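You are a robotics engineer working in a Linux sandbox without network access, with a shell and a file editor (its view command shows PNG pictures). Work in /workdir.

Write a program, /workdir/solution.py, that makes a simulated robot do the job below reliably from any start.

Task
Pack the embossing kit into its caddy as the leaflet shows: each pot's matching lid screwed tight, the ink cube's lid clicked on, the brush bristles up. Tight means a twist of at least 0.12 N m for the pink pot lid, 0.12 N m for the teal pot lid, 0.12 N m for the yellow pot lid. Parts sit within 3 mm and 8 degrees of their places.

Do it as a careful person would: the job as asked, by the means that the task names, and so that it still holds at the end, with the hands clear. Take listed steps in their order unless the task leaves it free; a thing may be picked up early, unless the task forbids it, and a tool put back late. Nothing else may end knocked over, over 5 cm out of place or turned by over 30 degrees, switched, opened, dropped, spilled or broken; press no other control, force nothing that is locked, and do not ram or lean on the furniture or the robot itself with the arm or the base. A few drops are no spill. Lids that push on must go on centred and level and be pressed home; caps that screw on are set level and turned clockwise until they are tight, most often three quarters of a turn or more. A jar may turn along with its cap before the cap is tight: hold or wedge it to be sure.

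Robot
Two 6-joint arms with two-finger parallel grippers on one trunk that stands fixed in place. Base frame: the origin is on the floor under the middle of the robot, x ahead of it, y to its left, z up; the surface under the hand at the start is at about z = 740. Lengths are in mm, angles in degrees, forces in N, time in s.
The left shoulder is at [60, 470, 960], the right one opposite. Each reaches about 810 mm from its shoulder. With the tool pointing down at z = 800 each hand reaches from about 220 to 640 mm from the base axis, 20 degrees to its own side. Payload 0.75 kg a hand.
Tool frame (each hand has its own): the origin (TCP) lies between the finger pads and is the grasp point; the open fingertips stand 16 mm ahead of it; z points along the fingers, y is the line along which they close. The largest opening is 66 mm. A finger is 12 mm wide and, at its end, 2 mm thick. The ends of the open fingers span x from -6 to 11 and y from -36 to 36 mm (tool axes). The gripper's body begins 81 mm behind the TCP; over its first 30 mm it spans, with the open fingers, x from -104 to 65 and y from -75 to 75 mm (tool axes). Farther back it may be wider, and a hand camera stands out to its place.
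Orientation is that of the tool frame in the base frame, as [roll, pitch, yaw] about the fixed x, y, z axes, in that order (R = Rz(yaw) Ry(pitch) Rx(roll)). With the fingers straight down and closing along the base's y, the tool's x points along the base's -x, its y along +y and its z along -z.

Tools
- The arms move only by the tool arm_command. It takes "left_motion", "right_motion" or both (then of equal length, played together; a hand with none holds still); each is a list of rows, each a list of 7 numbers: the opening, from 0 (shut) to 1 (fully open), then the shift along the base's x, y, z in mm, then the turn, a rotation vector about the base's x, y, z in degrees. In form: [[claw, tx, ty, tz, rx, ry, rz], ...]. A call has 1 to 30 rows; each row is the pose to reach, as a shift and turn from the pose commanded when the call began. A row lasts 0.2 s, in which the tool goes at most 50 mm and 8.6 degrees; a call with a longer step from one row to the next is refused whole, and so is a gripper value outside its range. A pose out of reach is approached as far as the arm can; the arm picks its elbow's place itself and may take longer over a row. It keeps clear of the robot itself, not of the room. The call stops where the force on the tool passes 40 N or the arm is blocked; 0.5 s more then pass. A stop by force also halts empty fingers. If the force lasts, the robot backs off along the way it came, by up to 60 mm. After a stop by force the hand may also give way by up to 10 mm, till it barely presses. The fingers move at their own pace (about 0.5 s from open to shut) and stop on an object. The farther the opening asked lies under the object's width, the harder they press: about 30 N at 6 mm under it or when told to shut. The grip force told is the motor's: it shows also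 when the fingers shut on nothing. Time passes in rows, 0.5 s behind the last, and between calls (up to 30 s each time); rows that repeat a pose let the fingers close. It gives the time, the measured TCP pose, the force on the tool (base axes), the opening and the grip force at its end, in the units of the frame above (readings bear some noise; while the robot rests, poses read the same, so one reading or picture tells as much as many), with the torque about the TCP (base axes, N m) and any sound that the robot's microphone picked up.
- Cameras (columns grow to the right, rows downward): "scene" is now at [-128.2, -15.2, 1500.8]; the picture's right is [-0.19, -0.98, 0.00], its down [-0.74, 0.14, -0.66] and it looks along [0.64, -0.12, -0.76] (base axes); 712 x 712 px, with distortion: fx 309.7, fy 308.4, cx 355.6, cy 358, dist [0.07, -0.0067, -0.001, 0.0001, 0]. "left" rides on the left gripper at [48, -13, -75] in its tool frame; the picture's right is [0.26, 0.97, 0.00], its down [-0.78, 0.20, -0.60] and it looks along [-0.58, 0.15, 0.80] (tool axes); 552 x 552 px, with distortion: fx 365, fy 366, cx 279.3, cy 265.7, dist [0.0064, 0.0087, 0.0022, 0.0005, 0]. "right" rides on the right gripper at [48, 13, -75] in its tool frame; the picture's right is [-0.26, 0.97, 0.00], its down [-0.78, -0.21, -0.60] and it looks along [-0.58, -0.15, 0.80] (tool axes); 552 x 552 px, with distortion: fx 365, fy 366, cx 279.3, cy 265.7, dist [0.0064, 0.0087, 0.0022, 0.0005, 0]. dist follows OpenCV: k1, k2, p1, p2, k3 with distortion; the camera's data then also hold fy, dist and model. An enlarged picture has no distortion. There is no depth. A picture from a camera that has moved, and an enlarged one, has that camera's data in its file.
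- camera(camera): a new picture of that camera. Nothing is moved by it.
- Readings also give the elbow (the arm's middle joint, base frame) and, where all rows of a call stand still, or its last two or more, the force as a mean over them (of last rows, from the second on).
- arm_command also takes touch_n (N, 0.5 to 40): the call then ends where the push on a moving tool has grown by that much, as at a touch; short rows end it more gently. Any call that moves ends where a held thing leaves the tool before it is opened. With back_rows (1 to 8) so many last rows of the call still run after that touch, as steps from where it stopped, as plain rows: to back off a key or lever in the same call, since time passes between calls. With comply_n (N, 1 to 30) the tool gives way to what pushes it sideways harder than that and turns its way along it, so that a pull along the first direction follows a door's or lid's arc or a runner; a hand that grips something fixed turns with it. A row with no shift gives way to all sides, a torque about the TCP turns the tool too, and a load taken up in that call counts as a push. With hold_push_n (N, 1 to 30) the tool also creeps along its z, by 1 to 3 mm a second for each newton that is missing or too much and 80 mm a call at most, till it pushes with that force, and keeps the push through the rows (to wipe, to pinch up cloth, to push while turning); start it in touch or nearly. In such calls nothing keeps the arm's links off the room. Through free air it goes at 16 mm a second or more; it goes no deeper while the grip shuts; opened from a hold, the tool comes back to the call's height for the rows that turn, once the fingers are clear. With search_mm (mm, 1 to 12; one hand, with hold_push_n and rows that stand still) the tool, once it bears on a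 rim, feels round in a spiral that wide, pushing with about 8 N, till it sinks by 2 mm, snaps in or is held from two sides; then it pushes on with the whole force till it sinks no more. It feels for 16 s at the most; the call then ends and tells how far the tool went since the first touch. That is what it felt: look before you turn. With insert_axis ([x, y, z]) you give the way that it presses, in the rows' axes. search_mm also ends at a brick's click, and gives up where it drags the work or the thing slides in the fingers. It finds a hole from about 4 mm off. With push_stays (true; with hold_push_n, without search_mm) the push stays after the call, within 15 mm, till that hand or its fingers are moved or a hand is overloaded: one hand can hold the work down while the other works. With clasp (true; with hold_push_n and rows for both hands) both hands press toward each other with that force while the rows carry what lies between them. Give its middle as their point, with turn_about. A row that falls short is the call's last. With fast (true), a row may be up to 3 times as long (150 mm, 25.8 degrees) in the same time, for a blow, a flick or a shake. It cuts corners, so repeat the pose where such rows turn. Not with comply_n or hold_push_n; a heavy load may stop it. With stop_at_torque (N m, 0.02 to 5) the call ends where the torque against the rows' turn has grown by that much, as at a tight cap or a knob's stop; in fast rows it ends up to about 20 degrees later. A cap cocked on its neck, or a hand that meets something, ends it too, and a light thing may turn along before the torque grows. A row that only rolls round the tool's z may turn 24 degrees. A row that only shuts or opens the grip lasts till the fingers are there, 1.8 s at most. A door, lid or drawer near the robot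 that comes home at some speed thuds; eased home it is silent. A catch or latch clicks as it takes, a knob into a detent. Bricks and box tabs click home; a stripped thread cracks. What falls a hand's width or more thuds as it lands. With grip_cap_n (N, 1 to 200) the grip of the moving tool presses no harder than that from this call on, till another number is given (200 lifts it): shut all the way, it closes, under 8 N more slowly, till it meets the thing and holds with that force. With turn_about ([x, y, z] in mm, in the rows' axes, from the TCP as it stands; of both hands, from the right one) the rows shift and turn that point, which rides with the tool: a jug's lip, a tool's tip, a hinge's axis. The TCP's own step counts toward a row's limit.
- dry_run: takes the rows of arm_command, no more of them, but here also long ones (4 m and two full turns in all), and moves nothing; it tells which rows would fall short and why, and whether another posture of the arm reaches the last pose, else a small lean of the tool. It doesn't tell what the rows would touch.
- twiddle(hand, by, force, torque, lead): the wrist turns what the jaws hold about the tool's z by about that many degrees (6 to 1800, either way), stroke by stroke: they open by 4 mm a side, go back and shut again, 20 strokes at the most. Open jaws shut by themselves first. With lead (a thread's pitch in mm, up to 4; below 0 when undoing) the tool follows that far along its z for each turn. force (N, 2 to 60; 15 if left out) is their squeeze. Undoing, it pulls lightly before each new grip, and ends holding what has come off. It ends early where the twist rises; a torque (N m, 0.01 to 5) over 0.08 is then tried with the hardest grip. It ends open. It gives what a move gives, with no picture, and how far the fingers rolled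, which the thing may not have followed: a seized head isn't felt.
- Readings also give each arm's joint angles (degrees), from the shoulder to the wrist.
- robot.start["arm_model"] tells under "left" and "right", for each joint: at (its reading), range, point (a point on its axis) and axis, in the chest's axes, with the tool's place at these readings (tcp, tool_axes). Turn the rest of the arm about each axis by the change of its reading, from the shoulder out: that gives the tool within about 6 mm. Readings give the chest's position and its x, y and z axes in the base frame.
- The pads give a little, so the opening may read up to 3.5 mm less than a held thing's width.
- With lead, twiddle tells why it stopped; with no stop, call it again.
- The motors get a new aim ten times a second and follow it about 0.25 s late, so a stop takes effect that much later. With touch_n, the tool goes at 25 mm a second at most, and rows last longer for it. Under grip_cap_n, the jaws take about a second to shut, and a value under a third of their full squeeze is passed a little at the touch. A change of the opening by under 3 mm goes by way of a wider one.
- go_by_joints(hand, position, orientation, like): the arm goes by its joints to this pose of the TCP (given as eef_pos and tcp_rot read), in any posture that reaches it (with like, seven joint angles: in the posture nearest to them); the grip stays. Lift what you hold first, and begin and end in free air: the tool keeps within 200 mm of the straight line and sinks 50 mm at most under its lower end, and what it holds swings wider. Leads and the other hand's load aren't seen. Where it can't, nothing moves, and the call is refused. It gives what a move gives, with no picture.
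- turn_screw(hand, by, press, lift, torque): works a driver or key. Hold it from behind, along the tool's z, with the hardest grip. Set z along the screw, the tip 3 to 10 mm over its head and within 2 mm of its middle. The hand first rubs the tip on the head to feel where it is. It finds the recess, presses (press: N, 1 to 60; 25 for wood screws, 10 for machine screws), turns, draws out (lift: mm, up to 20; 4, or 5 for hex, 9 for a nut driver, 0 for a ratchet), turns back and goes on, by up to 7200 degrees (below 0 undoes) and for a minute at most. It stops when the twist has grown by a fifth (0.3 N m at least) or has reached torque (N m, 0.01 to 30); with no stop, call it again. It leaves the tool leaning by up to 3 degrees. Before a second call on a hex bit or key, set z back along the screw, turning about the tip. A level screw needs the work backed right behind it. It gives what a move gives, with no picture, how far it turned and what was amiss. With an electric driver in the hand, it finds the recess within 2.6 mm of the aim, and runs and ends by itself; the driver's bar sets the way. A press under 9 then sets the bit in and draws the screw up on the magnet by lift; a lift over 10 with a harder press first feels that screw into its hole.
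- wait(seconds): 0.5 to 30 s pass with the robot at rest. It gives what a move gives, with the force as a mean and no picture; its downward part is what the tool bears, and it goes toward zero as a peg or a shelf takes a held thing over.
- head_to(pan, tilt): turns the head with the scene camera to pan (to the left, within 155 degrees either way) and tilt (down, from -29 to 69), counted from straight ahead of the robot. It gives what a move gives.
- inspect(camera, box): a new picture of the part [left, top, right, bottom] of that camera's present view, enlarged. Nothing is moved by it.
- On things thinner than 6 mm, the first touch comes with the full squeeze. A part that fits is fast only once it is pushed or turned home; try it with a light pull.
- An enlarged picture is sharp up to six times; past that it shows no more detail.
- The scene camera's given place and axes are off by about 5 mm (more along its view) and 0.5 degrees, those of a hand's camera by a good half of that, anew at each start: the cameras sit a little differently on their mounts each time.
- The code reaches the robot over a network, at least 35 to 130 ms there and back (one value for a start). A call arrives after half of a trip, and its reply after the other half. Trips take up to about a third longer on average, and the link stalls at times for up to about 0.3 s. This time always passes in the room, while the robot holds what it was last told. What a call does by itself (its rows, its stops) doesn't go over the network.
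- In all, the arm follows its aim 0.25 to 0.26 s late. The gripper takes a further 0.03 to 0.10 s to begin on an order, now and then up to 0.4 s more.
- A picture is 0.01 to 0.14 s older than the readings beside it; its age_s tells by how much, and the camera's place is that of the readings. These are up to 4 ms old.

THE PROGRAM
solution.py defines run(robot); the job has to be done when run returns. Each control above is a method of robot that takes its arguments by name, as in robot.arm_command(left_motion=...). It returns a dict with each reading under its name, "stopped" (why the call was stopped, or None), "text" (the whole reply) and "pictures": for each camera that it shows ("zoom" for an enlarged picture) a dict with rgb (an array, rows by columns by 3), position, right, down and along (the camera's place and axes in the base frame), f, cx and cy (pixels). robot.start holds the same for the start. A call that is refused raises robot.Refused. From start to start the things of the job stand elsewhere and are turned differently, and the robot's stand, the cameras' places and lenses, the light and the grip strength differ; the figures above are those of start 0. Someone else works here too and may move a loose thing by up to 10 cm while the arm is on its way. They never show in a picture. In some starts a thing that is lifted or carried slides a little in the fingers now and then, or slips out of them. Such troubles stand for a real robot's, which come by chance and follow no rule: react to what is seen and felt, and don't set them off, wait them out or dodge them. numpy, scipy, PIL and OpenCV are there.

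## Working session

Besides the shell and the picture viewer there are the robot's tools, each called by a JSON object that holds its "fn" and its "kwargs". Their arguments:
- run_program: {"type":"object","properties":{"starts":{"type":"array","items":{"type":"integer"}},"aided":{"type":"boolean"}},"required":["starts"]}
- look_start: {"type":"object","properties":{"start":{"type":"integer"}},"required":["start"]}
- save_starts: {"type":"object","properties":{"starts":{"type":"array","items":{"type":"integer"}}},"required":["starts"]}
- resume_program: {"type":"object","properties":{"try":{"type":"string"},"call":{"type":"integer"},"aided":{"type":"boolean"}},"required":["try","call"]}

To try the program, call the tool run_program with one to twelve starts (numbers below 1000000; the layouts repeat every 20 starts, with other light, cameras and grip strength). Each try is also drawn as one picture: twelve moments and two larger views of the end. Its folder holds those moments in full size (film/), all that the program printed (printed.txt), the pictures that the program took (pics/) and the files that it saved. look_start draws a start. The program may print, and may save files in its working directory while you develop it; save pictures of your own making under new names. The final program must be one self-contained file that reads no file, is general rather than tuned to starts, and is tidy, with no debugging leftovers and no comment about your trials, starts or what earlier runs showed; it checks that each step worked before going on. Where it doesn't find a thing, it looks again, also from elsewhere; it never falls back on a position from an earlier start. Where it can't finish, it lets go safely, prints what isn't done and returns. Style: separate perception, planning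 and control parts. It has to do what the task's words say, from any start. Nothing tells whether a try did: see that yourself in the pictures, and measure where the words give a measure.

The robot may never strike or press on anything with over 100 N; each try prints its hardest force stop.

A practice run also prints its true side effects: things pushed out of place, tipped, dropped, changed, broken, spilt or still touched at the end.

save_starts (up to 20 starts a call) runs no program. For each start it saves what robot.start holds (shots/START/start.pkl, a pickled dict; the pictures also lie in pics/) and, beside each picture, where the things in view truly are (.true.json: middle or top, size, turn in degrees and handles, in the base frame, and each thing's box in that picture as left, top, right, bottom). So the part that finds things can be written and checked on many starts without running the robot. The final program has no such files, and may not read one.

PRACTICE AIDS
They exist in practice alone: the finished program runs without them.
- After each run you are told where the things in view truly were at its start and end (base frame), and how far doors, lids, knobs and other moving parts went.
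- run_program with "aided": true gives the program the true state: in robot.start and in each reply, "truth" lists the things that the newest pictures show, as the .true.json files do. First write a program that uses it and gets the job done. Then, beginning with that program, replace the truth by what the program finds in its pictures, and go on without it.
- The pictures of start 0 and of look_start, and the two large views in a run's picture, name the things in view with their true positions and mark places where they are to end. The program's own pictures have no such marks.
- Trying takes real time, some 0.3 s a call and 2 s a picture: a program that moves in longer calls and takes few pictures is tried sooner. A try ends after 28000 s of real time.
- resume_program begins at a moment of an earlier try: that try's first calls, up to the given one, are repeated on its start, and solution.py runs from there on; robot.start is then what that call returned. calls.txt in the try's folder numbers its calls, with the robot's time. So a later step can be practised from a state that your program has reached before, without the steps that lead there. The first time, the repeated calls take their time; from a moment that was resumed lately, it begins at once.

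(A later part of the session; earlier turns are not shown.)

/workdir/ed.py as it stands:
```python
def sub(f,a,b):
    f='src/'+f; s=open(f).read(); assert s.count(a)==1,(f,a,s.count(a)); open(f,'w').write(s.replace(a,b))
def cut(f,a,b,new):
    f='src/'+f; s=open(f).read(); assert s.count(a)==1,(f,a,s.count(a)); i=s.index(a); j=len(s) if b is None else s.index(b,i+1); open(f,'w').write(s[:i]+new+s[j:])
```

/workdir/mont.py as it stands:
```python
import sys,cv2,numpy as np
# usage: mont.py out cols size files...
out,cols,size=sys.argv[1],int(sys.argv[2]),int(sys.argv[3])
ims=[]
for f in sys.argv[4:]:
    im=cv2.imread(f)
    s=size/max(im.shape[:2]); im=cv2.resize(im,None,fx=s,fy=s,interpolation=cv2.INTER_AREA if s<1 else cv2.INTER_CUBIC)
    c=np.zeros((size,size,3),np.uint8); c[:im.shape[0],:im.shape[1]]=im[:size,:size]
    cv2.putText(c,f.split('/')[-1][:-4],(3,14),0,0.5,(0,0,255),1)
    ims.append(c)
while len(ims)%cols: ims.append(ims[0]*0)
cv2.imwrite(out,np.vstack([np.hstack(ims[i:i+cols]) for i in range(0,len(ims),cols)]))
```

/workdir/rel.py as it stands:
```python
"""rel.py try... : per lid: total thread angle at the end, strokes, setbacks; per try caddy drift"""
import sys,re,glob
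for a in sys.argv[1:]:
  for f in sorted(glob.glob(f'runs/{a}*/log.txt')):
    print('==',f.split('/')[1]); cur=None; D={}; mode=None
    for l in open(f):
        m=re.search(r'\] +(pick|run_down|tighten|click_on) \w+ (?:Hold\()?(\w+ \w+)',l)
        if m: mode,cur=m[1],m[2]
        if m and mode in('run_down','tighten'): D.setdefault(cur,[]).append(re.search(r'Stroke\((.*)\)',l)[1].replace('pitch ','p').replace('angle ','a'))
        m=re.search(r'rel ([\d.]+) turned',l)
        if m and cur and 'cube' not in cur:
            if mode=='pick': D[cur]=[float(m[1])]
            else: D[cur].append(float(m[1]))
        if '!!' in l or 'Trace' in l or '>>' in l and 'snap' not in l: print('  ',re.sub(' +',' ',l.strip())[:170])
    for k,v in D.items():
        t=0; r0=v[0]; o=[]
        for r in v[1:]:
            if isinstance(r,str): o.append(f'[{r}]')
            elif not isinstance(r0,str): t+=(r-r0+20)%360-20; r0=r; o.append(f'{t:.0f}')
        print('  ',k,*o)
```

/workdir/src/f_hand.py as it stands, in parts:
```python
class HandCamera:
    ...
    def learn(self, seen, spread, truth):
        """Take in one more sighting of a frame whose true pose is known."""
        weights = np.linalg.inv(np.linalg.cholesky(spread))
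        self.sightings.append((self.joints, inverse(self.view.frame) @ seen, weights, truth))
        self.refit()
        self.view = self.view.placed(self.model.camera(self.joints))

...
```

{"fn": "run_program", "kwargs": {"starts": [81,83,84,86,87,88,89,90,91,92,93,99], "aided": true}}

```text
start 81: the program ran to its end; ended at 1272 s after 725 calls; force stops 0; side effects: none; picture: runs/057_start81/film.png
truly, at the start (base frame, mm): kit caddy middle [459.0, 54.0, 760.0], turned 4.0 degrees; pink powder pot middle [584.0, 243.0, 773.0], turned -89.0 degrees; teal powder pot middle [371.0, 289.0, 773.0], turned -95.0 degrees; yellow powder pot middle [512.0, 383.0, 760.0], turned 1.0 degrees; mini ink cube middle [398.0, 224.0, 763.0], turned 40.0 degrees; dusting brush middle [470.0, -340.0, 803.0], turned 90.0 degrees; pink pot lid middle [472.0, -91.0, 755.0], turned 0.0 degrees; teal pot lid middle [366.0, -206.0, 755.0], turned 89.0 degrees; yellow pot lid middle [501.0, -241.0, 755.0], turned 62.0 degrees; ink cube lid middle [534.0, -328.0, 755.0], turned 155.0 degrees; embossing kit project board middle [455.0, -25.0, 744.0], turned -90.0 degrees; brush stand middle [470.0, -340.0, 760.0], turned -90.0 degrees
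truly, at the end (base frame, mm): kit caddy middle [458.0, 59.0, 760.0], turned 4.0 degrees; pink powder pot middle [385.0, 85.0, 780.0], turned 147.0 degrees; teal powder pot middle [456.0, 90.0, 780.0], turned 159.0 degrees; yellow powder pot middle [525.0, 94.0, 780.0], turned 71.0 degrees; mini ink cube middle [424.0, 24.0, 770.0], turned 4.0 degrees; dusting brush middle [530.0, 31.0, 805.0], turned -2.0 degrees; pink pot lid middle [385.0, 85.0, 801.0], turned -112.0 degrees; teal pot lid middle [456.0, 90.0, 801.0], turned -5.0 degrees; yellow pot lid middle [525.0, 94.0, 801.0], turned -71.0 degrees; ink cube lid middle [424.0, 24.0, 784.0], turned 94.0 degrees; brush stand middle [471.0, -339.0, 760.0], turned -90.0 degrees
Setback: the hand has no room at the brush
The kit is packed.
calls 725 clock 1272.1 cpu 92

start 83: the program ran to its end; ended at 1221 s after 661 calls; force stops 0; side effects: none; picture: runs/057_start83/film.png
truly, at the start (base frame, mm): kit caddy middle [463.0, 40.0, 760.0], turned 92.0 degrees; pink powder pot middle [421.0, 282.0, 773.0], turned 116.0 degrees; teal powder pot middle [613.0, 256.0, 768.0], turned 171.0 degrees; yellow powder pot middle [525.0, 392.0, 764.0], turned 125.0 degrees; mini ink cube middle [328.0, 83.0, 763.0], turned -83.0 degrees; dusting brush middle [472.0, -319.0, 803.0], turned 91.0 degrees; pink pot lid middle [581.0, -110.0, 755.0], turned 73.0 degrees; teal pot lid middle [423.0, -413.0, 746.0], turned 50.0 degrees; yellow pot lid middle [360.0, -260.0, 755.0], turned 91.0 degrees; ink cube lid middle [581.0, -223.0, 755.0], turned -106.0 degrees; brush stand middle [472.0, -319.0, 760.0], turned -89.0 degrees; embossing kit project board middle [451.0, -4.0, 744.0], turned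 -89.0 degrees; embossing kit leaflet middle [752.0, -98.0, 873.0], turned -90.0 degrees
truly, at the end (base frame, mm): kit caddy middle [459.0, 46.0, 760.0], turned 90.0 degrees; pink powder pot middle [429.0, -25.0, 780.0], turned -80.0 degrees; teal powder pot middle [428.0, 46.0, 780.0], turned 48.0 degrees; yellow powder pot middle [427.0, 116.0, 780.0], turned -55.0 degrees; mini ink cube middle [493.0, 11.0, 770.0], turned -89.0 degrees; dusting brush middle [492.0, 116.0, 805.0], turned 57.0 degrees; pink pot lid middle [429.0, -25.0, 801.0], turned -88.0 degrees; teal pot lid middle [428.0, 46.0, 801.0], turned 141.0 degrees; yellow pot lid middle [427.0, 116.0, 801.0], turned -35.0 degrees; ink cube lid middle [493.0, 11.0, 784.0], turned -179.0 degrees; brush stand middle [473.0, -318.0, 760.0], turned -89.0 degrees
Setback: the yellow lid is not where it was
The kit is packed.
calls 661 clock 1220.9 cpu 65

start 84: the program ran to its end; ended at 1270 s after 744 calls; force stops 0; side effects: none; picture: runs/057_start84/film.png
truly, at the start (base frame, mm): kit caddy middle [389.0, 7.0, 760.0], turned -18.0 degrees; pink powder pot middle [346.0, 259.0, 773.0], turned 163.0 degrees; teal powder pot middle [358.0, 142.0, 773.0], turned 0.0 degrees; yellow powder pot middle [467.0, 197.0, 773.0], turned -110.0 degrees; mini ink cube middle [554.0, -46.0, 763.0], turned 76.0 degrees; dusting brush middle [464.0, -339.0, 803.0], turned 92.0 degrees; pink pot lid middle [551.0, 33.0, 755.0], turned -102.0 degrees; teal pot lid middle [574.0, -119.0, 755.0], turned -108.0 degrees; yellow pot lid middle [369.0, -168.0, 755.0], turned 82.0 degrees; ink cube lid middle [331.0, -293.0, 755.0], turned -100.0 degrees; embossing kit project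 board middle [436.0, -25.0, 744.0], turned -88.0 degrees; brush stand middle [464.0, -339.0, 760.0], turned -88.0 degrees; embossing kit leaflet middle [744.0, -95.0, 873.0], turned -87.0 degrees
truly, at the end (base frame, mm): kit caddy middle [390.0, 5.0, 760.0], turned -18.0 degrees; pink powder pot middle [333.0, 55.0, 780.0], turned 42.0 degrees; teal powder pot middle [399.0, 33.0, 780.0], turned -105.0 degrees; yellow powder pot middle [466.0, 13.0, 780.0], turned 125.0 degrees; mini ink cube middle [345.0, -15.0, 770.0], turned -18.0 degrees; dusting brush middle [447.0, -48.0, 805.0], turned 166.0 degrees; pink pot lid middle [333.0, 55.0, 801.0], turned -6.0 degrees; teal pot lid middle [399.0, 33.0, 801.0], turned 95.0 degrees; yellow pot lid middle [466.0, 13.0, 801.0], turned -42.0 degrees; ink cube lid middle [345.0, -15.0, 784.0], turned -18.0 degrees; brush stand middle [464.0, -338.0, 760.0], turned -88.0 degrees
The kit is packed.
calls 744 clock 1269.7 cpu 72

start 86: the program ran to its end; ended at 1398 s after 777 calls; force stops 0; side effects: none; picture: runs/057_start86/film.png
truly, at the start (base frame, mm): kit caddy middle [532.0, -91.0, 760.0], turned 106.0 degrees; pink powder pot middle [496.0, 233.0, 773.0], turned -97.0 degrees; teal powder pot middle [394.0, -41.0, 773.0], turned -9.0 degrees; yellow powder pot middle [622.0, 186.0, 773.0], turned -110.0 degrees; mini ink cube middle [509.0, 160.0, 763.0], turned -107.0 degrees; dusting brush middle [488.0, -436.0, 803.0], turned 88.0 degrees; pink pot lid middle [524.0, -354.0, 755.0], turned -118.0 degrees; teal pot lid middle [405.0, -462.0, 755.0], turned -41.0 degrees; yellow pot lid middle [580.0, -438.0, 755.0], turned -155.0 degrees; ink cube lid middle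 [381.0, -269.0, 755.0], turned -168.0 degrees; brush stand middle [488.0, -436.0, 760.0], turned -92.0 degrees; embossing kit project board middle [485.0, -121.0, 744.0], turned -92.0 degrees
truly, at the end (base frame, mm): kit caddy middle [528.0, -86.0, 760.0], turned 106.0 degrees; pink powder pot middle [517.0, -163.0, 780.0], turned 92.0 degrees; teal powder pot middle [498.0, -95.0, 780.0], turned -140.0 degrees; yellow powder pot middle [479.0, -28.0, 780.0], turned 130.0 degrees; mini ink cube middle [568.0, -112.0, 770.0], turned 106.0 degrees; dusting brush middle [540.0, -10.0, 805.0], turned 60.0 degrees; pink pot lid middle [517.0, -163.0, 801.0], turned 71.0 degrees; teal pot lid middle [498.0, -95.0, 801.0], turned 48.0 degrees; yellow pot lid middle [479.0, -28.0, 801.0], turned 73.0 degrees; ink cube lid middle [568.0, -112.0, 784.0], turned -74.0 degrees; brush stand middle [486.0, -437.0, 760.0], turned -92.0 degrees
The kit is packed.
calls 777 clock 1398.0 cpu 72

start 87: the program ran to its end; ended at 1135 s after 636 calls; force stops 0; side effects: none; picture: runs/057_start87/film.png
truly, at the start (base frame, mm): kit caddy middle [441.0, -21.0, 760.0], turned 153.0 degrees; pink powder pot middle [577.0, 166.0, 773.0], turned 43.0 degrees; teal powder pot middle [322.0, 183.0, 773.0], turned 145.0 degrees; yellow powder pot middle [432.0, 280.0, 773.0], turned 70.0 degrees; mini ink cube middle [619.0, 253.0, 760.0], turned -85.0 degrees; dusting brush middle [470.0, -340.0, 803.0], turned 90.0 degrees; pink pot lid middle [471.0, -269.0, 755.0], turned 163.0 degrees; teal pot lid middle [400.0, -225.0, 755.0], turned -142.0 degrees; yellow pot lid middle [587.0, -226.0, 755.0], turned -100.0 degrees; ink cube lid middle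 [459.0, -414.0, 746.0], turned 150.0 degrees; brush stand middle [470.0, -340.0, 760.0], turned -90.0 degrees; embossing kit project board middle [455.0, -25.0, 744.0], turned -90.0 degrees
truly, at the end (base frame, mm): kit caddy middle [431.0, -21.0, 760.0], turned 150.0 degrees; pink powder pot middle [476.0, -84.0, 780.0], turned -153.0 degrees; teal powder pot middle [415.0, -49.0, 780.0], turned -48.0 degrees; yellow powder pot middle [355.0, -13.0, 780.0], turned -47.0 degrees; mini ink cube middle [479.0, -10.0, 770.0], turned -120.0 degrees; dusting brush middle [387.0, 42.0, 805.0], turned -168.0 degrees; pink pot lid middle [476.0, -84.0, 801.0], turned -29.0 degrees; teal pot lid middle [415.0, -49.0, 801.0], turned 41.0 degrees; yellow pot lid middle [355.0, -13.0, 801.0], turned 117.0 degrees; ink cube lid middle [479.0, -10.0, 784.0], turned 149.0 degrees; brush stand middle [468.0, -340.0, 760.0], turned -90.0 degrees
The kit is packed.
calls 636 clock 1134.7 cpu 66

start 88: the program ran to its end; ended at 1411 s after 844 calls; force stops 0; side effects: none; picture: runs/057_start88/film.png
truly, at the start (base frame, mm): kit caddy middle [502.0, -54.0, 760.0], turned -90.0 degrees; pink powder pot middle [344.0, -38.0, 773.0], turned -126.0 degrees; teal powder pot middle [402.0, 277.0, 773.0], turned 107.0 degrees; yellow powder pot middle [557.0, 275.0, 773.0], turned 51.0 degrees; mini ink cube middle [451.0, 210.0, 763.0], turned 37.0 degrees; dusting brush middle [484.0, -369.0, 803.0], turned 90.0 degrees; pink pot lid middle [501.0, -198.0, 755.0], turned 0.0 degrees; teal pot lid middle [478.0, -287.0, 755.0], turned -179.0 degrees; yellow pot lid middle [405.0, -245.0, 755.0], turned -159.0 degrees; ink cube lid middle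 [581.0, -366.0, 755.0], turned 154.0 degrees; embossing kit project board middle [470.0, -54.0, 744.0], turned -90.0 degrees; brush stand middle [484.0, -369.0, 760.0], turned -90.0 degrees
truly, at the end (base frame, mm): kit caddy middle [504.0, -49.0, 760.0], turned -90.0 degrees; pink powder pot middle [535.0, 20.0, 780.0], turned -115.0 degrees; teal powder pot middle [535.0, -49.0, 780.0], turned 125.0 degrees; yellow powder pot middle [536.0, -120.0, 780.0], turned -87.0 degrees; mini ink cube middle [471.0, -13.0, 770.0], turned 180.0 degrees; dusting brush middle [471.0, -119.0, 805.0], turned 178.0 degrees; pink pot lid middle [535.0, 20.0, 801.0], turned 174.0 degrees; teal pot lid middle [535.0, -49.0, 801.0], turned 143.0 degrees; yellow pot lid middle [536.0, -120.0, 801.0], turned 131.0 degrees; ink cube lid middle [471.0, -13.0, 784.0], turned -90.0 degrees; brush stand middle [484.0, -368.0, 760.0], turned -90.0 degrees
The kit is packed.
calls 844 clock 1410.9 cpu 70

start 89: the program ran to its end; ended at 1218 s after 714 calls; force stops 0; side effects: none; picture: runs/057_start89/film.png
truly, at the start (base frame, mm): kit caddy middle [437.0, -25.0, 760.0], turned -90.0 degrees; pink powder pot middle [511.0, 385.0, 760.0], turned 178.0 degrees; teal powder pot middle [434.0, 306.0, 773.0], turned -11.0 degrees; yellow powder pot middle [543.0, 239.0, 773.0], turned 177.0 degrees; mini ink cube middle [337.0, 240.0, 763.0], turned 159.0 degrees; dusting brush middle [420.0, -340.0, 803.0], turned 90.0 degrees; pink pot lid middle [282.0, -432.0, 746.0], turned -177.0 degrees; teal pot lid middle [313.0, -102.0, 755.0], turned 58.0 degrees; yellow pot lid middle [513.0, -276.0, 755.0], turned 35.0 degrees; ink cube lid middle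 [287.0, -232.0, 755.0], turned -71.0 degrees; embossing kit project board middle [405.0, -25.0, 744.0], turned -90.0 degrees; brush stand middle [420.0, -340.0, 760.0], turned -90.0 degrees; embossing kit leaflet middle [703.0, -19.0, 873.0], turned -95.0 degrees
truly, at the end (base frame, mm): kit caddy middle [438.0, -24.0, 760.0], turned -91.0 degrees; pink powder pot middle [470.0, 46.0, 780.0], turned -143.0 degrees; teal powder pot middle [469.0, -25.0, 780.0], turned -61.0 degrees; yellow powder pot middle [468.0, -95.0, 780.0], turned 126.0 degrees; mini ink cube middle [406.0, 12.0, 770.0], turned 90.0 degrees; dusting brush middle [404.0, -93.0, 805.0], turned 83.0 degrees; pink pot lid middle [470.0, 46.0, 801.0], turned -171.0 degrees; teal pot lid middle [469.0, -25.0, 801.0], turned 142.0 degrees; yellow pot lid middle [468.0, -95.0, 801.0], turned -115.0 degrees; ink cube lid middle [406.0, 12.0, 784.0], turned 89.0 degrees; brush stand middle [418.0, -341.0, 760.0], turned -90.0 degrees; teal t-shirt middle [610.0, -528.0, 776.0], its own corners (two of the hem, then the upper outer ends) [[605.0, -448.0, 745.0], [613.0, -521.0, 745.0], [511.0, -577.0, 745.0], [686.0, -473.0, 745.0]], the middle of its top edge [586.0, -612.0, 749.0], 20% lying open; shirt basket middle [600.0, -524.0, 765.0], turned -180.0 degrees
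Setback: the pink pot is not where it was
The kit is packed.
calls 714 clock 1217.8 cpu 74

start 90: the program ran to its end; ended at 1440 s after 854 calls; force stops 0; side effects: none; picture: runs/057_start90/film.png
truly, at the start (base frame, mm): kit caddy middle [488.0, 63.0, 760.0], turned -110.0 degrees; pink powder pot middle [311.0, 185.0, 773.0], turned 157.0 degrees; teal powder pot middle [540.0, 349.0, 769.0], turned -69.0 degrees; yellow powder pot middle [508.0, 246.0, 773.0], turned -163.0 degrees; mini ink cube middle [417.0, 294.0, 763.0], turned 16.0 degrees; dusting brush middle [431.0, -338.0, 803.0], turned 87.0 degrees; pink pot lid middle [579.0, -309.0, 752.0], turned 132.0 degrees; teal pot lid middle [319.0, -13.0, 755.0], turned -51.0 degrees; yellow pot lid middle [323.0, -184.0, 755.0], turned -21.0 degrees; ink cube lid middle [309.0, -102.0, 755.0], turned -59.0 degrees; embossing kit project board middle [432.0, -23.0, 744.0], turned -93.0 degrees; brush stand middle [431.0, -338.0, 760.0], turned -93.0 degrees; embossing kit leaflet middle [732.0, -128.0, 873.0], turned -91.0 degrees
truly, at the end (base frame, mm): kit caddy middle [486.0, 60.0, 760.0], turned -110.0 degrees; pink powder pot middle [539.0, 115.0, 780.0], turned -3.0 degrees; teal powder pot middle [515.0, 49.0, 780.0], turned 73.0 degrees; yellow powder pot middle [491.0, -16.0, 780.0], turned 45.0 degrees; mini ink cube middle [467.0, 106.0, 770.0], turned -20.0 degrees; dusting brush middle [430.0, 6.0, 805.0], turned -155.0 degrees; pink pot lid middle [539.0, 115.0, 801.0], turned -18.0 degrees; teal pot lid middle [515.0, 49.0, 801.0], turned 76.0 degrees; yellow pot lid middle [491.0, -16.0, 801.0], turned -89.0 degrees; ink cube lid middle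 [467.0, 106.0, 784.0], turned -21.0 degrees; brush stand middle [429.0, -338.0, 760.0], turned -93.0 degrees
Setback: the yellow pot is not where it was
The kit is packed.
calls 854 clock 1439.6 cpu 74

start 91: the program ran to its end; ended at 1592 s after 983 calls; force stops 0; side effects: none; picture: runs/057_start91/film.png
truly, at the start (base frame, mm): kit caddy middle [512.0, 23.0, 760.0], turned -90.0 degrees; pink powder pot middle [368.0, 97.0, 773.0], turned 22.0 degrees; teal powder pot middle [485.0, 169.0, 773.0], turned -90.0 degrees; yellow powder pot middle [494.0, 311.0, 773.0], turned -112.0 degrees; mini ink cube middle [402.0, 280.0, 763.0], turned 141.0 degrees; dusting brush middle [498.0, -293.0, 803.0], turned 90.0 degrees; pink pot lid middle [350.0, -92.0, 755.0], turned -33.0 degrees; teal pot lid middle [382.0, 24.0, 755.0], turned 134.0 degrees; yellow pot lid middle [414.0, -299.0, 755.0], turned 120.0 degrees; ink cube lid middle [620.0, -169.0, 755.0], turned -176.0 degrees; embossing kit project board middle [480.0, 22.0, 744.0], turned -90.0 degrees; brush stand middle [498.0, -293.0, 760.0], turned -90.0 degrees
truly, at the end (base frame, mm): kit caddy middle [516.0, 19.0, 760.0], turned -90.0 degrees; pink powder pot middle [547.0, 89.0, 780.0], turned -54.0 degrees; teal powder pot middle [547.0, 19.0, 780.0], turned -110.0 degrees; yellow powder pot middle [547.0, -51.0, 780.0], turned -112.0 degrees; mini ink cube middle [483.0, 55.0, 770.0], turned 0.0 degrees; dusting brush middle [483.0, -51.0, 805.0], turned 165.0 degrees; pink pot lid middle [547.0, 89.0, 801.0], turned 162.0 degrees; teal pot lid middle [547.0, 19.0, 801.0], turned 51.0 degrees; yellow pot lid middle [547.0, -51.0, 801.0], turned 88.0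 degrees; ink cube lid middle [483.0, 55.0, 784.0], turned -90.0 degrees; brush stand middle [496.0, -293.0, 760.0], turned -90.0 degrees
The kit is packed.
calls 983 clock 1591.8 cpu 70

start 92: the program ran to its end; ended at 1339 s after 792 calls; force stops 0; side effects: none; picture: runs/057_start92/film.png
truly, at the start (base frame, mm): kit caddy middle [487.0, -75.0, 760.0], turned -90.0 degrees; pink powder pot middle [338.0, 152.0, 773.0], turned 147.0 degrees; teal powder pot middle [439.0, 225.0, 773.0], turned -140.0 degrees; yellow powder pot middle [365.0, 0.0, 773.0], turned 59.0 degrees; mini ink cube middle [595.0, 245.0, 763.0], turned -109.0 degrees; dusting brush middle [470.0, -390.0, 803.0], turned 90.0 degrees; pink pot lid middle [475.0, -250.0, 755.0], turned -151.0 degrees; teal pot lid middle [380.0, -401.0, 755.0], turned -86.0 degrees; yellow pot lid middle [369.0, -147.0, 755.0], turned 154.0 degrees; ink cube lid middle [558.0, -241.0, 755.0], turned 124.0 degrees; embossing kit project board middle [455.0, -75.0, 744.0], turned -90.0 degrees; brush stand middle [470.0, -390.0, 760.0], turned -90.0 degrees; embossing kit leaflet middle [751.0, -6.0, 873.0], turned -95.0 degrees
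truly, at the end (base frame, mm): kit caddy middle [485.0, -75.0, 760.0], turned -91.0 degrees; pink powder pot middle [516.0, -6.0, 780.0], turned -7.0 degrees; teal powder pot middle [515.0, -76.0, 780.0], turned 11.0 degrees; yellow powder pot middle [516.0, -146.0, 780.0], turned -62.0 degrees; mini ink cube middle [452.0, -38.0, 770.0], turned 180.0 degrees; dusting brush middle [451.0, -145.0, 805.0], turned -162.0 degrees; pink pot lid middle [516.0, -6.0, 801.0], turned 112.0 degrees; teal pot lid middle [515.0, -76.0, 801.0], turned -144.0 degrees; yellow pot lid middle [516.0, -146.0, 801.0], turned -46.0 degrees; ink cube lid middle [452.0, -38.0, 784.0], turned 179.0 degrees; brush stand middle [467.0, -391.0, 760.0], turned -90.0 degrees
The kit is packed.
calls 792 clock 1338.7 cpu 67

start 93: the program ran to its end; ended at 1139 s after 652 calls; force stops 0; side effects: none; picture: runs/057_start93/film.png
truly, at the start (base frame, mm): kit caddy middle [392.0, -27.0, 760.0], turned 63.0 degrees; pink powder pot middle [340.0, 238.0, 773.0], turned 127.0 degrees; teal powder pot middle [540.0, 236.0, 773.0], turned -179.0 degrees; yellow powder pot middle [556.0, 323.0, 773.0], turned 79.0 degrees; mini ink cube middle [329.0, 176.0, 763.0], turned 87.0 degrees; dusting brush middle [455.0, -347.0, 803.0], turned 90.0 degrees; pink pot lid middle [540.0, -58.0, 755.0], turned 98.0 degrees; teal pot lid middle [599.0, -298.0, 753.0], turned 22.0 degrees; yellow pot lid middle [322.0, -259.0, 755.0], turned 35.0 degrees; ink cube lid middle [450.0, -261.0, 755.0], turned -169.0 degrees; embossing kit project board middle [438.0, -32.0, 744.0], turned -90.0 degrees; brush stand middle [455.0, -347.0, 760.0], turned -90.0 degrees
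truly, at the end (base frame, mm): kit caddy middle [394.0, -21.0, 760.0], turned 62.0 degrees; pink powder pot middle [334.0, -68.0, 780.0], turned 109.0 degrees; teal powder pot middle [366.0, -6.0, 780.0], turned 89.0 degrees; yellow powder pot middle [399.0, 55.0, 780.0], turned -50.0 degrees; mini ink cube middle [406.0, -67.0, 770.0], turned -28.0 degrees; dusting brush middle [456.0, 26.0, 805.0], turned -178.0 degrees; pink pot lid middle [334.0, -68.0, 801.0], turned -111.0 degrees; teal pot lid middle [366.0, -6.0, 801.0], turned -128.0 degrees; yellow pot lid middle [399.0, 55.0, 801.0], turned 101.0 degrees; ink cube lid middle [406.0, -67.0, 784.0], turned 152.0 degrees; brush stand middle [455.0, -346.0, 760.0], turned -90.0 degrees
The kit is packed.
calls 652 clock 1139.3 cpu 65

start 99: the program ran to its end; ended at 1727 s after 1048 calls; force stops 0; side effects: none; picture: runs/057_start99/film.png
truly, at the start (base frame, mm): kit caddy middle [527.0, -69.0, 760.0], turned -87.0 degrees; pink powder pot middle [410.0, -51.0, 773.0], turned 33.0 degrees; teal powder pot middle [435.0, 172.0, 773.0], turned -91.0 degrees; yellow powder pot middle [589.0, 118.0, 773.0], turned 114.0 degrees; mini ink cube middle [374.0, 40.0, 763.0], turned -114.0 degrees; dusting brush middle [526.0, -384.0, 803.0], turned 93.0 degrees; pink pot lid middle [388.0, -258.0, 755.0], turned 42.0 degrees; teal pot lid middle [590.0, -242.0, 755.0], turned -175.0 degrees; yellow pot lid middle [654.0, -330.0, 755.0], turned -104.0 degrees; ink cube lid middle [460.0, -249.0, 755.0], turned 102.0 degrees; brush stand middle [526.0, -384.0, 760.0], turned -87.0 degrees; embossing kit project board middle [495.0, -70.0, 744.0], turned -87.0 degrees; embossing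 kit leaflet middle [809.0, -160.0, 873.0], turned -85.0 degrees; teal t-shirt middle [709.0, -578.0, 776.0], its own corners (two of the hem, then the upper outer ends) [[705.0, -499.0, 745.0], [713.0, -571.0, 745.0], [611.0, -627.0, 745.0], [786.0, -523.0, 745.0]], the middle of its top edge [686.0, -662.0, 749.0], 20% lying open; shirt basket middle [700.0, -575.0, 765.0], turned -180.0 degrees
truly, at the end (base frame, mm): kit caddy middle [526.0, -63.0, 760.0], turned -87.0 degrees; pink powder pot middle [554.0, 9.0, 780.0], turned -47.0 degrees; teal powder pot middle [557.0, -62.0, 780.0], turned -115.0 degrees; yellow powder pot middle [560.0, -131.0, 780.0], turned -68.0 degrees; mini ink cube middle [492.0, -29.0, 770.0], turned -177.0 degrees; dusting brush middle [497.0, -135.0, 805.0], turned 149.0 degrees; pink pot lid middle [554.0, 9.0, 801.0], turned 52.0 degrees; teal pot lid middle [557.0, -62.0, 801.0], turned 18.0 degrees; yellow pot lid middle [560.0, -131.0, 801.0], turned 49.0 degrees; ink cube lid middle [492.0, -29.0, 784.0], turned 3.0 degrees; brush stand middle [525.0, -384.0, 760.0], turned -87.0 degrees
Setback: the hand has no room at the ink cube
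Setback: the brush does not go in
The kit is packed.
calls 1048 clock 1726.2 cpu 87
```

```bash
cd /workdir && python rel.py 057; python drift.py 057
```

```text
== 057_start81
   [ 652 1172.3] !! put the hand has no room at the brush
   pink lid [left p0 a270] 266 435 [left p-15 a36] 450 450 450
   teal lid [left p0 a270] 267 436 [left p-15 a36] 450 449 450
   yellow lid [left p-10 a90] 88 178 268 357 430 [left p-20 a36] 450 449 449
== 057_start83
   [ 420 815.3] !! measure the yellow lid is not where it was
   pink lid [right p0 a270] 264 434 [right p-20 a36] 449 450 450
   teal lid [left p0 a270] 265 434 [left p-20 a36] 449 450 449 449
   yellow lid [left p0 a270] 264 432 [left p-15 a36] 449 450 450 449
== 057_start84
   pink lid [left p0 a270] 267 435 [right p-20 a36] 450 450 451
   teal lid [left p0 a270] 267 435 [right p-20 a36] 450 450 450
   yellow lid [left p-20 a66] 64 130 196 260 323 389 429 [left p-20 a36] 449 449 449
== 057_start86
   pink lid [right p0 a270] 264 435 [right p-20 a36] 450 450 450
   teal lid [right p0 a270] 266 436 [right p-20 a36] 450 450 451 451
   yellow lid [right p-20 a72] 70 141 211 282 353 424 432 [right p-20 a36] 449 449 449
== 057_start87
   pink lid [right p0 a270] 267 434 [right p-20 a36] 450 450 450
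   teal lid [right p0 a270] 263 436 [right p-15 a36] 450 450 450
   yellow lid [right p0 a270] 264 433 [left p-15 a36] 450 449 450
== 057_start88
   pink lid [left p-30 a42] 41 81 120 160 201 238 279 321 358 400 426 [left p-30 a36] 450 449 449
   teal lid [right p-20 a54] 53 106 160 213 266 318 371 425 434 [right p-25 a36] 451 451 451
   yellow lid [right p0 a270] 267 438 [right p-20 a36] 450 449 450
== 057_start89
   [ 55 155.9] !! measure the pink pot is not where it was
   pink lid [left p0 a270] 266 437 [left p-20 a36] 451 451 450
   teal lid [right p-10 a72] 72 143 214 284 355 424 435 [right p-20 a36] 451 450 451
   yellow lid [right p0 a270] 266 435 [right p-15 a36] 449 449 449
== 057_start90
   [ 129 291.4] !! measure the yellow pot is not where it was
   pink lid [left p-10 a90] 88 176 265 354 430 [left p-20 a36] 449 450 449
   teal lid [left p-20 a66] 65 130 194 259 324 388 431 [left p-20 a36] 449 450 449
   yellow lid [right p-20 a60] 58 117 176 233 292 351 410 431 [right p-25 a36] 449 450 449
== 057_start91
   pink lid [left p-20 a66] 64 129 193 258 323 388 429 [left p-20 a36] 450 450 450
   teal lid [left p-30 a36] 36 71 107 142 177 213 248 284 320 355 391 425 431 [left p-35 a36] 451 450 450
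   yellow lid [right p-30 a48] 46 94 141 187 234 281 327 372 420 430 [right p-30 a36] 450 449 449
== 057_start92
   pink lid [right p-30 a42] 41 82 123 163 202 243 284 326 368 409 431 [right p-30 a36] 450 450 450
   teal lid [right p-20 a78] 77 154 232 308 386 432 [right p-20 a36] 450 450 450
   yellow lid [right p0 a270] 267 436 [right p-20 a36] 450 450 450
== 057_start93
   pink lid [right p0 a270] 256 428 [left p-20 a36] 450 450 450
   teal lid [right p0 a270] 266 433 [left p-20 a36] 450 450 450
   yellow lid [left p0 a270] 265 433 [left p-15 a36] 449 450 449
== 057_start99
   [ 905 1504.9] !! hover the hand has no room at the ink cube
   [1018 1686.0] !! put the brush does not go in
   pink lid [left p-40 a42] 41 80 121 162 202 243 283 323 364 405 432 [left p-35 a36] 450 450 450
   teal lid [right p-30 a48] 48 94 142 188 236 283 330 378 424 434 [right p-30 a36] 450 450 450
   yellow lid [right p-20 a72] 71 142 213 284 355 426 434 [right p-20 a36] 450 450 450 450
057_start81 {'caddy': [-1.0, 5.0, 0.0], 'board': [0.0, 0.0, 0.0], 'stand': [1.0, 1.0, 0.0]} | put[0, 2, 1] run_down[0, 1, 0] tighten[-1, 2, -1]
057_start83 {'caddy': [-4.0, 6.0, -2.0], 'stand': [1.0, 1.0, 0.0], 'board': [-1.0, 0.0, 0.0]} | put[-1, 7, -1] tighten[-3, -2, -1] run_down[0, 1, 0]
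057_start84 {'caddy': [1.0, -2.0, 0.0], 'board': [0.0, 0.0, 0.0], 'stand': [0.0, 1.0, 0.0]} | put[2, -4, 0] run_down[0, 2, -1] tighten[-1, 0, 1]
057_start86 {'caddy': [-4.0, 5.0, 0.0], 'stand': [-2.0, -1.0, 0.0], 'board': [0.0, 0.0, 0.0]} | put[-1, 6, 0] tighten[-3, -1, 0] run_down[0, 0, 0]
057_start87 {'caddy': [-10.0, 0.0, -3.0], 'stand': [-2.0, 0.0, 0.0], 'board': [-1.0, 0.0, 0.0]} | put[-5, 3, -1] run_down[-3, -1, -1] tighten[-2, -2, -1]
057_start88 {'caddy': [2.0, 5.0, 0.0], 'board': [-1.0, 0.0, 0.0], 'stand': [0.0, 1.0, 0.0]} | put[5, 3, 0] run_down[-1, 3, 0] tighten[-2, -1, 0]
057_start89 {'caddy': [1.0, 1.0, -1.0], 'board': [0.0, 0.0, 0.0], 'stand': [-2.0, -1.0, 0.0]} | put[3, 3, -1] run_down[0, 0, 0] tighten[-2, -2, 0]
057_start90 {'caddy': [-2.0, -3.0, 0.0], 'board': [-1.0, 0.0, 0.0], 'stand': [-2.0, 0.0, 0.0]} | put[2, -4, 1] tighten[-3, 1, -1] run_down[-1, 0, 0]
057_start91 {'caddy': [4.0, -4.0, 0.0], 'board': [0.0, 0.0, 0.0], 'stand': [-2.0, 0.0, 0.0]} | put[7, -3, 0] run_down[-2, -1, 0] tighten[-1, 0, 0]
057_start92 {'caddy': [-2.0, 0.0, -1.0], 'board': [-1.0, 0.0, 0.0], 'stand': [-3.0, -1.0, 0.0]} | put[2, 2, -1] run_down[-2, 0, 0] tighten[-2, -2, 0]
057_start93 {'caddy': [2.0, 6.0, -1.0], 'board': [0.0, 1.0, 0.0], 'stand': [0.0, 1.0, 0.0]} | put[4, 5, 0] run_down[-1, -1, 0] tighten[-1, 2, -1]
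057_start99 {'caddy': [-1.0, 6.0, 0.0], 'stand': [-1.0, 0.0, 0.0], 'board': [0.0, 0.0, 0.0]} | put[1, 4, 0] run_down[0, 1, 0] tighten[-2, 1, 0]
```

View /workdir/runs/057_start99/film.png

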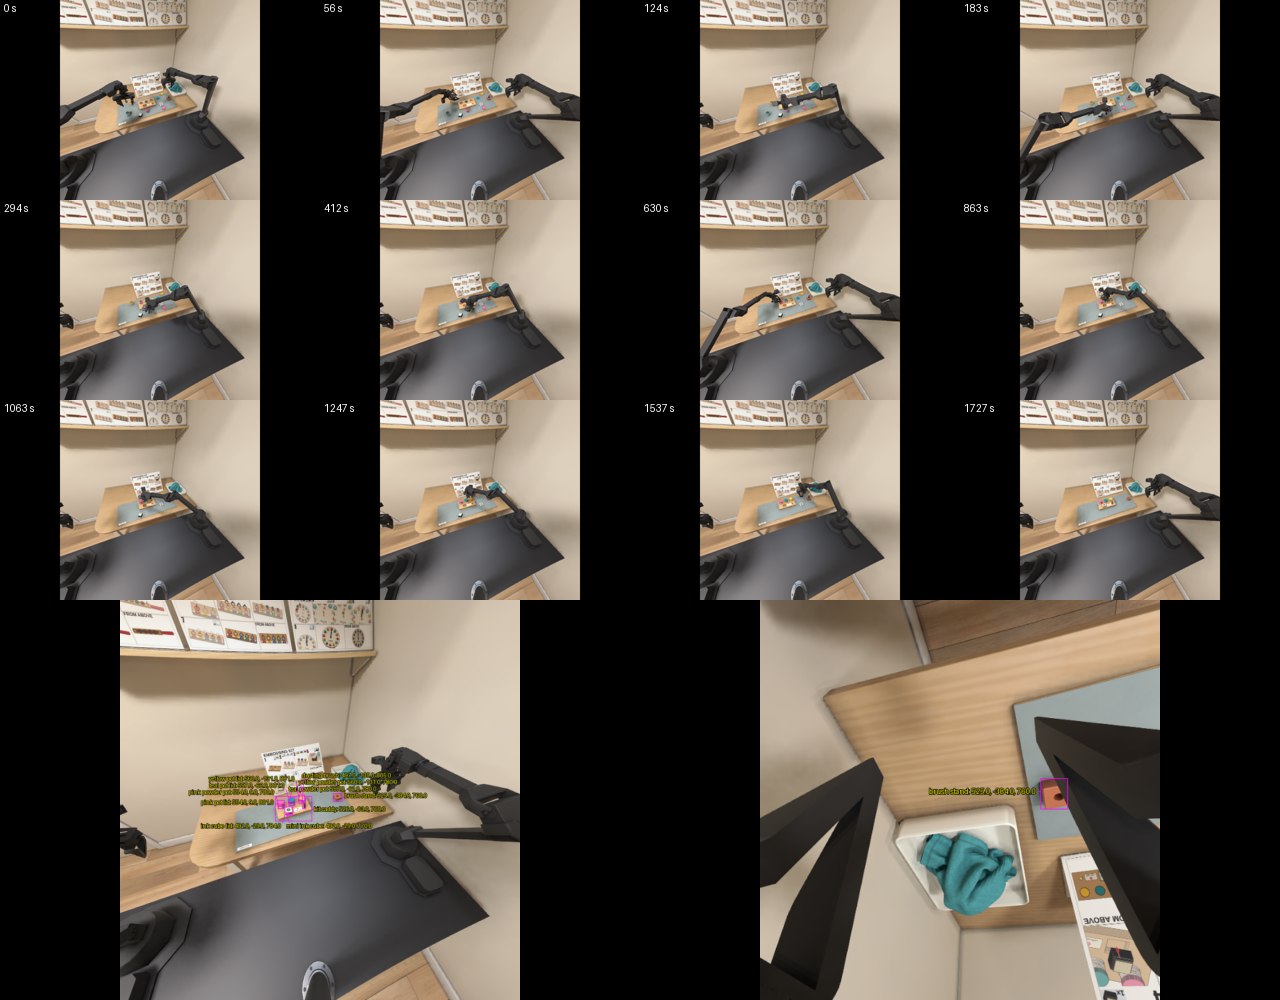

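```bash
cd /workdir && cp -r src src_bak_057 && python build.py final && wc solution.py && awk 'length>120' solution.py | wc -l && grep -n -i -E "truth|debug|open\(|pickle|aided|trial|start [0-9]|print\(" solution.py; python -m pyflakes solution.py 2>/dev/null; cat build.py; ls v | head -100; ls pics | head
```

```text
1968 lines
 1968 11473 96070 solution.py
0
1127:    def learn(self, seen, spread, truth):
1130:        self.sightings.append((self.joints, inverse(self.view.frame) @ seen, weights, truth))
1153:        return np.array([weights @ step_between(self.model.camera(q) @ seen, truth(q))
1154:                         for q, seen, weights, truth in self.sightings])
1635:        """Look at the caddy in several postures, to learn how the readings differ from the truth."""
1953:            print(f"Setback: {setback}")
1964:        print(f"Not done: {undone}." if undone else "The kit is packed.")
"""build.py final | dev [steps=N] [resume=TRY:CALL] [extra=file]"""
import sys,glob,base64
s=''.join(open(f).read() for f in sorted(glob.glob('src/*.py')))
if sys.argv[1]=='dev':
    s+=open('dev.py').read()
    for a in sys.argv[2:]:
        k,v=a.split('=')
        if k=='steps': s+=f'G.stop_steps={v}\n'
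        if k=='resume':
            t,c=v.split(':'); s+=f'G.resume={base64.b64encode(open(f"runs/{t}/state_{c}.pkl","rb").read())!r}\n'
        if k=='extra': s+=open(v).read()
compile(s,'solution.py','exec'); open('solution.py','w').write(s); print(len(s.splitlines()),'lines')
13c_left_00.png
13c_left_01.png
13c_left_02.png
13c_left_03.png
13c_left_04.png
13c_left_05.png
13c_left_06.png
13c_left_07.png
13c_left_08.png
13c_left_09.png
13c_left_10.png
13c_left_11.png
13c_left_12.png
13c_left_13.png
13c_left_14.png
13c_left_15.png
13c_left_16.png
13c_left_17.png
13c_left_18.png
13c_left_19.png
13c_left_20.png
13c_left_21.png
13c_left_22.png
13c_left_23.png
13c_left_24.png
13c_left_25.png
13c_left_26.png
13c_left_27.png
13c_left_28.png
13c_left_29.png
13c_left_30.png
13c_left_31.png
13c_left_32.png
13c_left_33.png
13c_left_34.png
13c_left_35.png
13c_right_00.png
13c_right_01.png
13c_right_02.png
13c_right_03.png
13c_right_04.png
13c_right_05.png
13c_right_06.png
13c_right_07.png
13c_right_08.png
13c_right_09.png
13c_right_10.png
13c_right_11.png
13c_right_12.png
13c_right_13.png
13c_right_14.png
13c_right_15.png
13c_right_16.png
13c_right_17.png
13c_right_18.png
13c_right_19.png
13c_right_20.png
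13c_right_21.png
13c_right_22.png
13c_right_23.png
13c_right_24.png
13c_right_25.png
13c_right_26.png
13c_right_27.png
13c_right_28.png
13c_right_29.png
13c_right_30.png
13c_right_31.png
13c_right_32.png
13c_right_33.png
13c_right_34.png
13c_right_35.png
a.png
all.png
b.png
f0.png
f1.png
f10.png
f11.png
f12.png
f13.png
f14.png
f15.png
f2.png
f3.png
f4.png
f5.png
f6.png
f7.png
f8.png
f9.png
h0.png
h1.png
h3.png
h5.png
h7.png
h9.png
m.png
m_left.png
m_right.png
```

```bash
cd /workdir && cat > /tmp/e.py <<'EOF'
from ed import *
sub('f_hand.py','def learn(self, seen, spread, truth):','def learn(self, seen, spread, pose_at):')
sub('f_hand.py','"""Take in one more sighting of a frame whose true pose is known."""','"""Take in one more sighting of a frame whose pose at given joint angles is known."""')
sub('f_hand.py','@ seen, weights, truth))','@ seen, weights, pose_at))')
sub('f_hand.py','@ seen, truth(q))','@ seen, pose_at(q))')
sub('f_hand.py','for q, seen, weights, truth in','for q, seen, weights, pose_at in')
EOF
PYTHONPATH=. python /tmp/e.py; grep -n "truth" src/*.py; ls v | tail -30; ls runs | head -20; ls runs/002*/ runs/003*/ | head -60
```

```text
src/i_job.py:54:        """Look at the caddy in several postures, to learn how the readings differ from the truth."""
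t4c_right_06.png
t4c_right_07.png
t4c_right_08.png
t4c_right_09.png
t4c_right_10.png
t4c_right_11.png
t4c_right_12.png
t4c_right_13.png
t4c_right_14.png
t4c_right_15.png
t4c_right_16.png
t4c_right_17.png
t4c_right_18.png
t4c_right_19.png
t4c_right_20.png
t4c_right_21.png
t4c_right_22.png
t4c_right_23.png
t4c_right_24.png
t4c_right_25.png
t4c_right_26.png
t4c_right_27.png
t4c_right_28.png
t4c_right_29.png
t4c_right_30.png
t4c_right_31.png
t4c_right_32.png
t4c_right_33.png
t4c_right_34.png
t4c_right_35.png
002_start0
003_start0
004_start13
004_start4
005_start13
005_start4
006_start4
007_start13
008_start13
009_start13
010_start13
011_start13
012_start13
013_start13
014_start0
014_start1
014_start3
014_start5
014_start7
014_start9
runs/002_start0/:
calls.txt
film
film.png
pics
printed.txt
solution.py
z0.png
z1.png
z2.png
z3.png
z4.png
z5.png
z6.png
z7.png
z8.png
z9.png

runs/003_start0/:
c0.png
c1.png
c2.png
c3.png
c4.png
c5.png
c6.png
c7.png
c8.png
c9.png
calls.txt
film
film.png
log.pkl
pics
printed.txt
solution.py
z0.png
z1.png
```

```bash
cd /workdir && sed -i 's/to learn how the readings differ from the truth\./to learn how far off the readings are./' src/i_job.py && python mont.py v/a.png 5 300 runs/002_start0/z*.png runs/003_start0/z*.png runs/003_start0/c*.png; ls runs/003_start0
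```

```text
c0.png
c1.png
c2.png
c3.png
c4.png
c5.png
c6.png
c7.png
c8.png
c9.png
calls.txt
film
film.png
log.pkl
pics
printed.txt
solution.py
z0.png
z1.png
```

View /workdir/v/a.png

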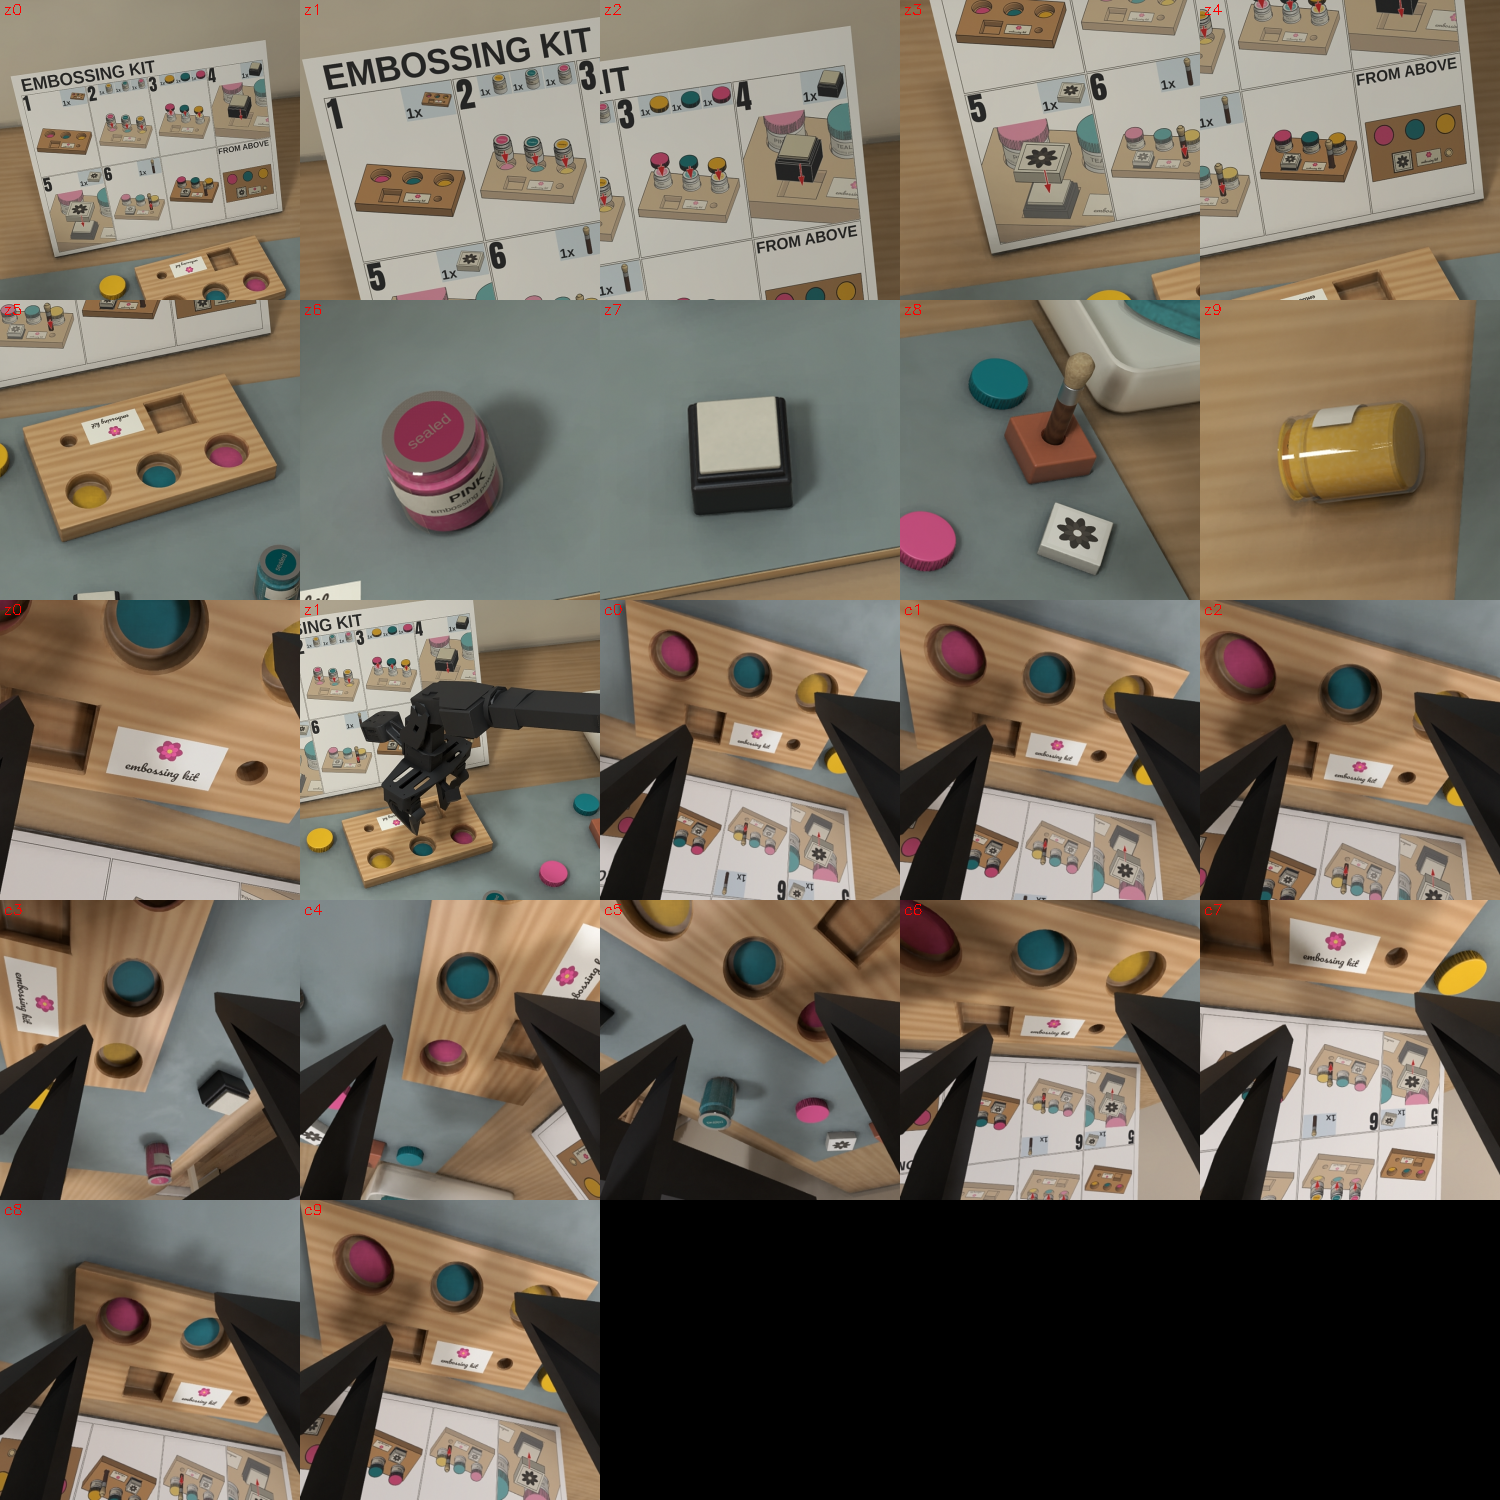

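```bash
cd /workdir && python build.py final && grep -c truth solution.py; cat rel.py
```

```text
1968 lines
0
"""rel.py try... : per lid: total thread angle at the end, strokes, setbacks; per try caddy drift"""
import sys,re,glob
for a in sys.argv[1:]:
  for f in sorted(glob.glob(f'runs/{a}*/log.txt')):
    print('==',f.split('/')[1]); cur=None; D={}; mode=None
    for l in open(f):
        m=re.search(r'\] +(pick|run_down|tighten|click_on) \w+ (?:Hold\()?(\w+ \w+)',l)
        if m: mode,cur=m[1],m[2]
        if m and mode in('run_down','tighten'): D.setdefault(cur,[]).append(re.search(r'Stroke\((.*)\)',l)[1].replace('pitch ','p').replace('angle ','a'))
        m=re.search(r'rel ([\d.]+) turned',l)
        if m and cur and 'cube' not in cur:
            if mode=='pick': D[cur]=[float(m[1])]
            else: D[cur].append(float(m[1]))
        if '!!' in l or 'Trace' in l or '>>' in l and 'snap' not in l: print('  ',re.sub(' +',' ',l.strip())[:170])
    for k,v in D.items():
        t=0; r0=v[0]; o=[]
        for r in v[1:]:
            if isinstance(r,str): o.append(f'[{r}]')
            elif not isinstance(r0,str): t+=(r-r0+20)%360-20; r0=r; o.append(f'{t:.0f}')
        print('  ',k,*o)
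```

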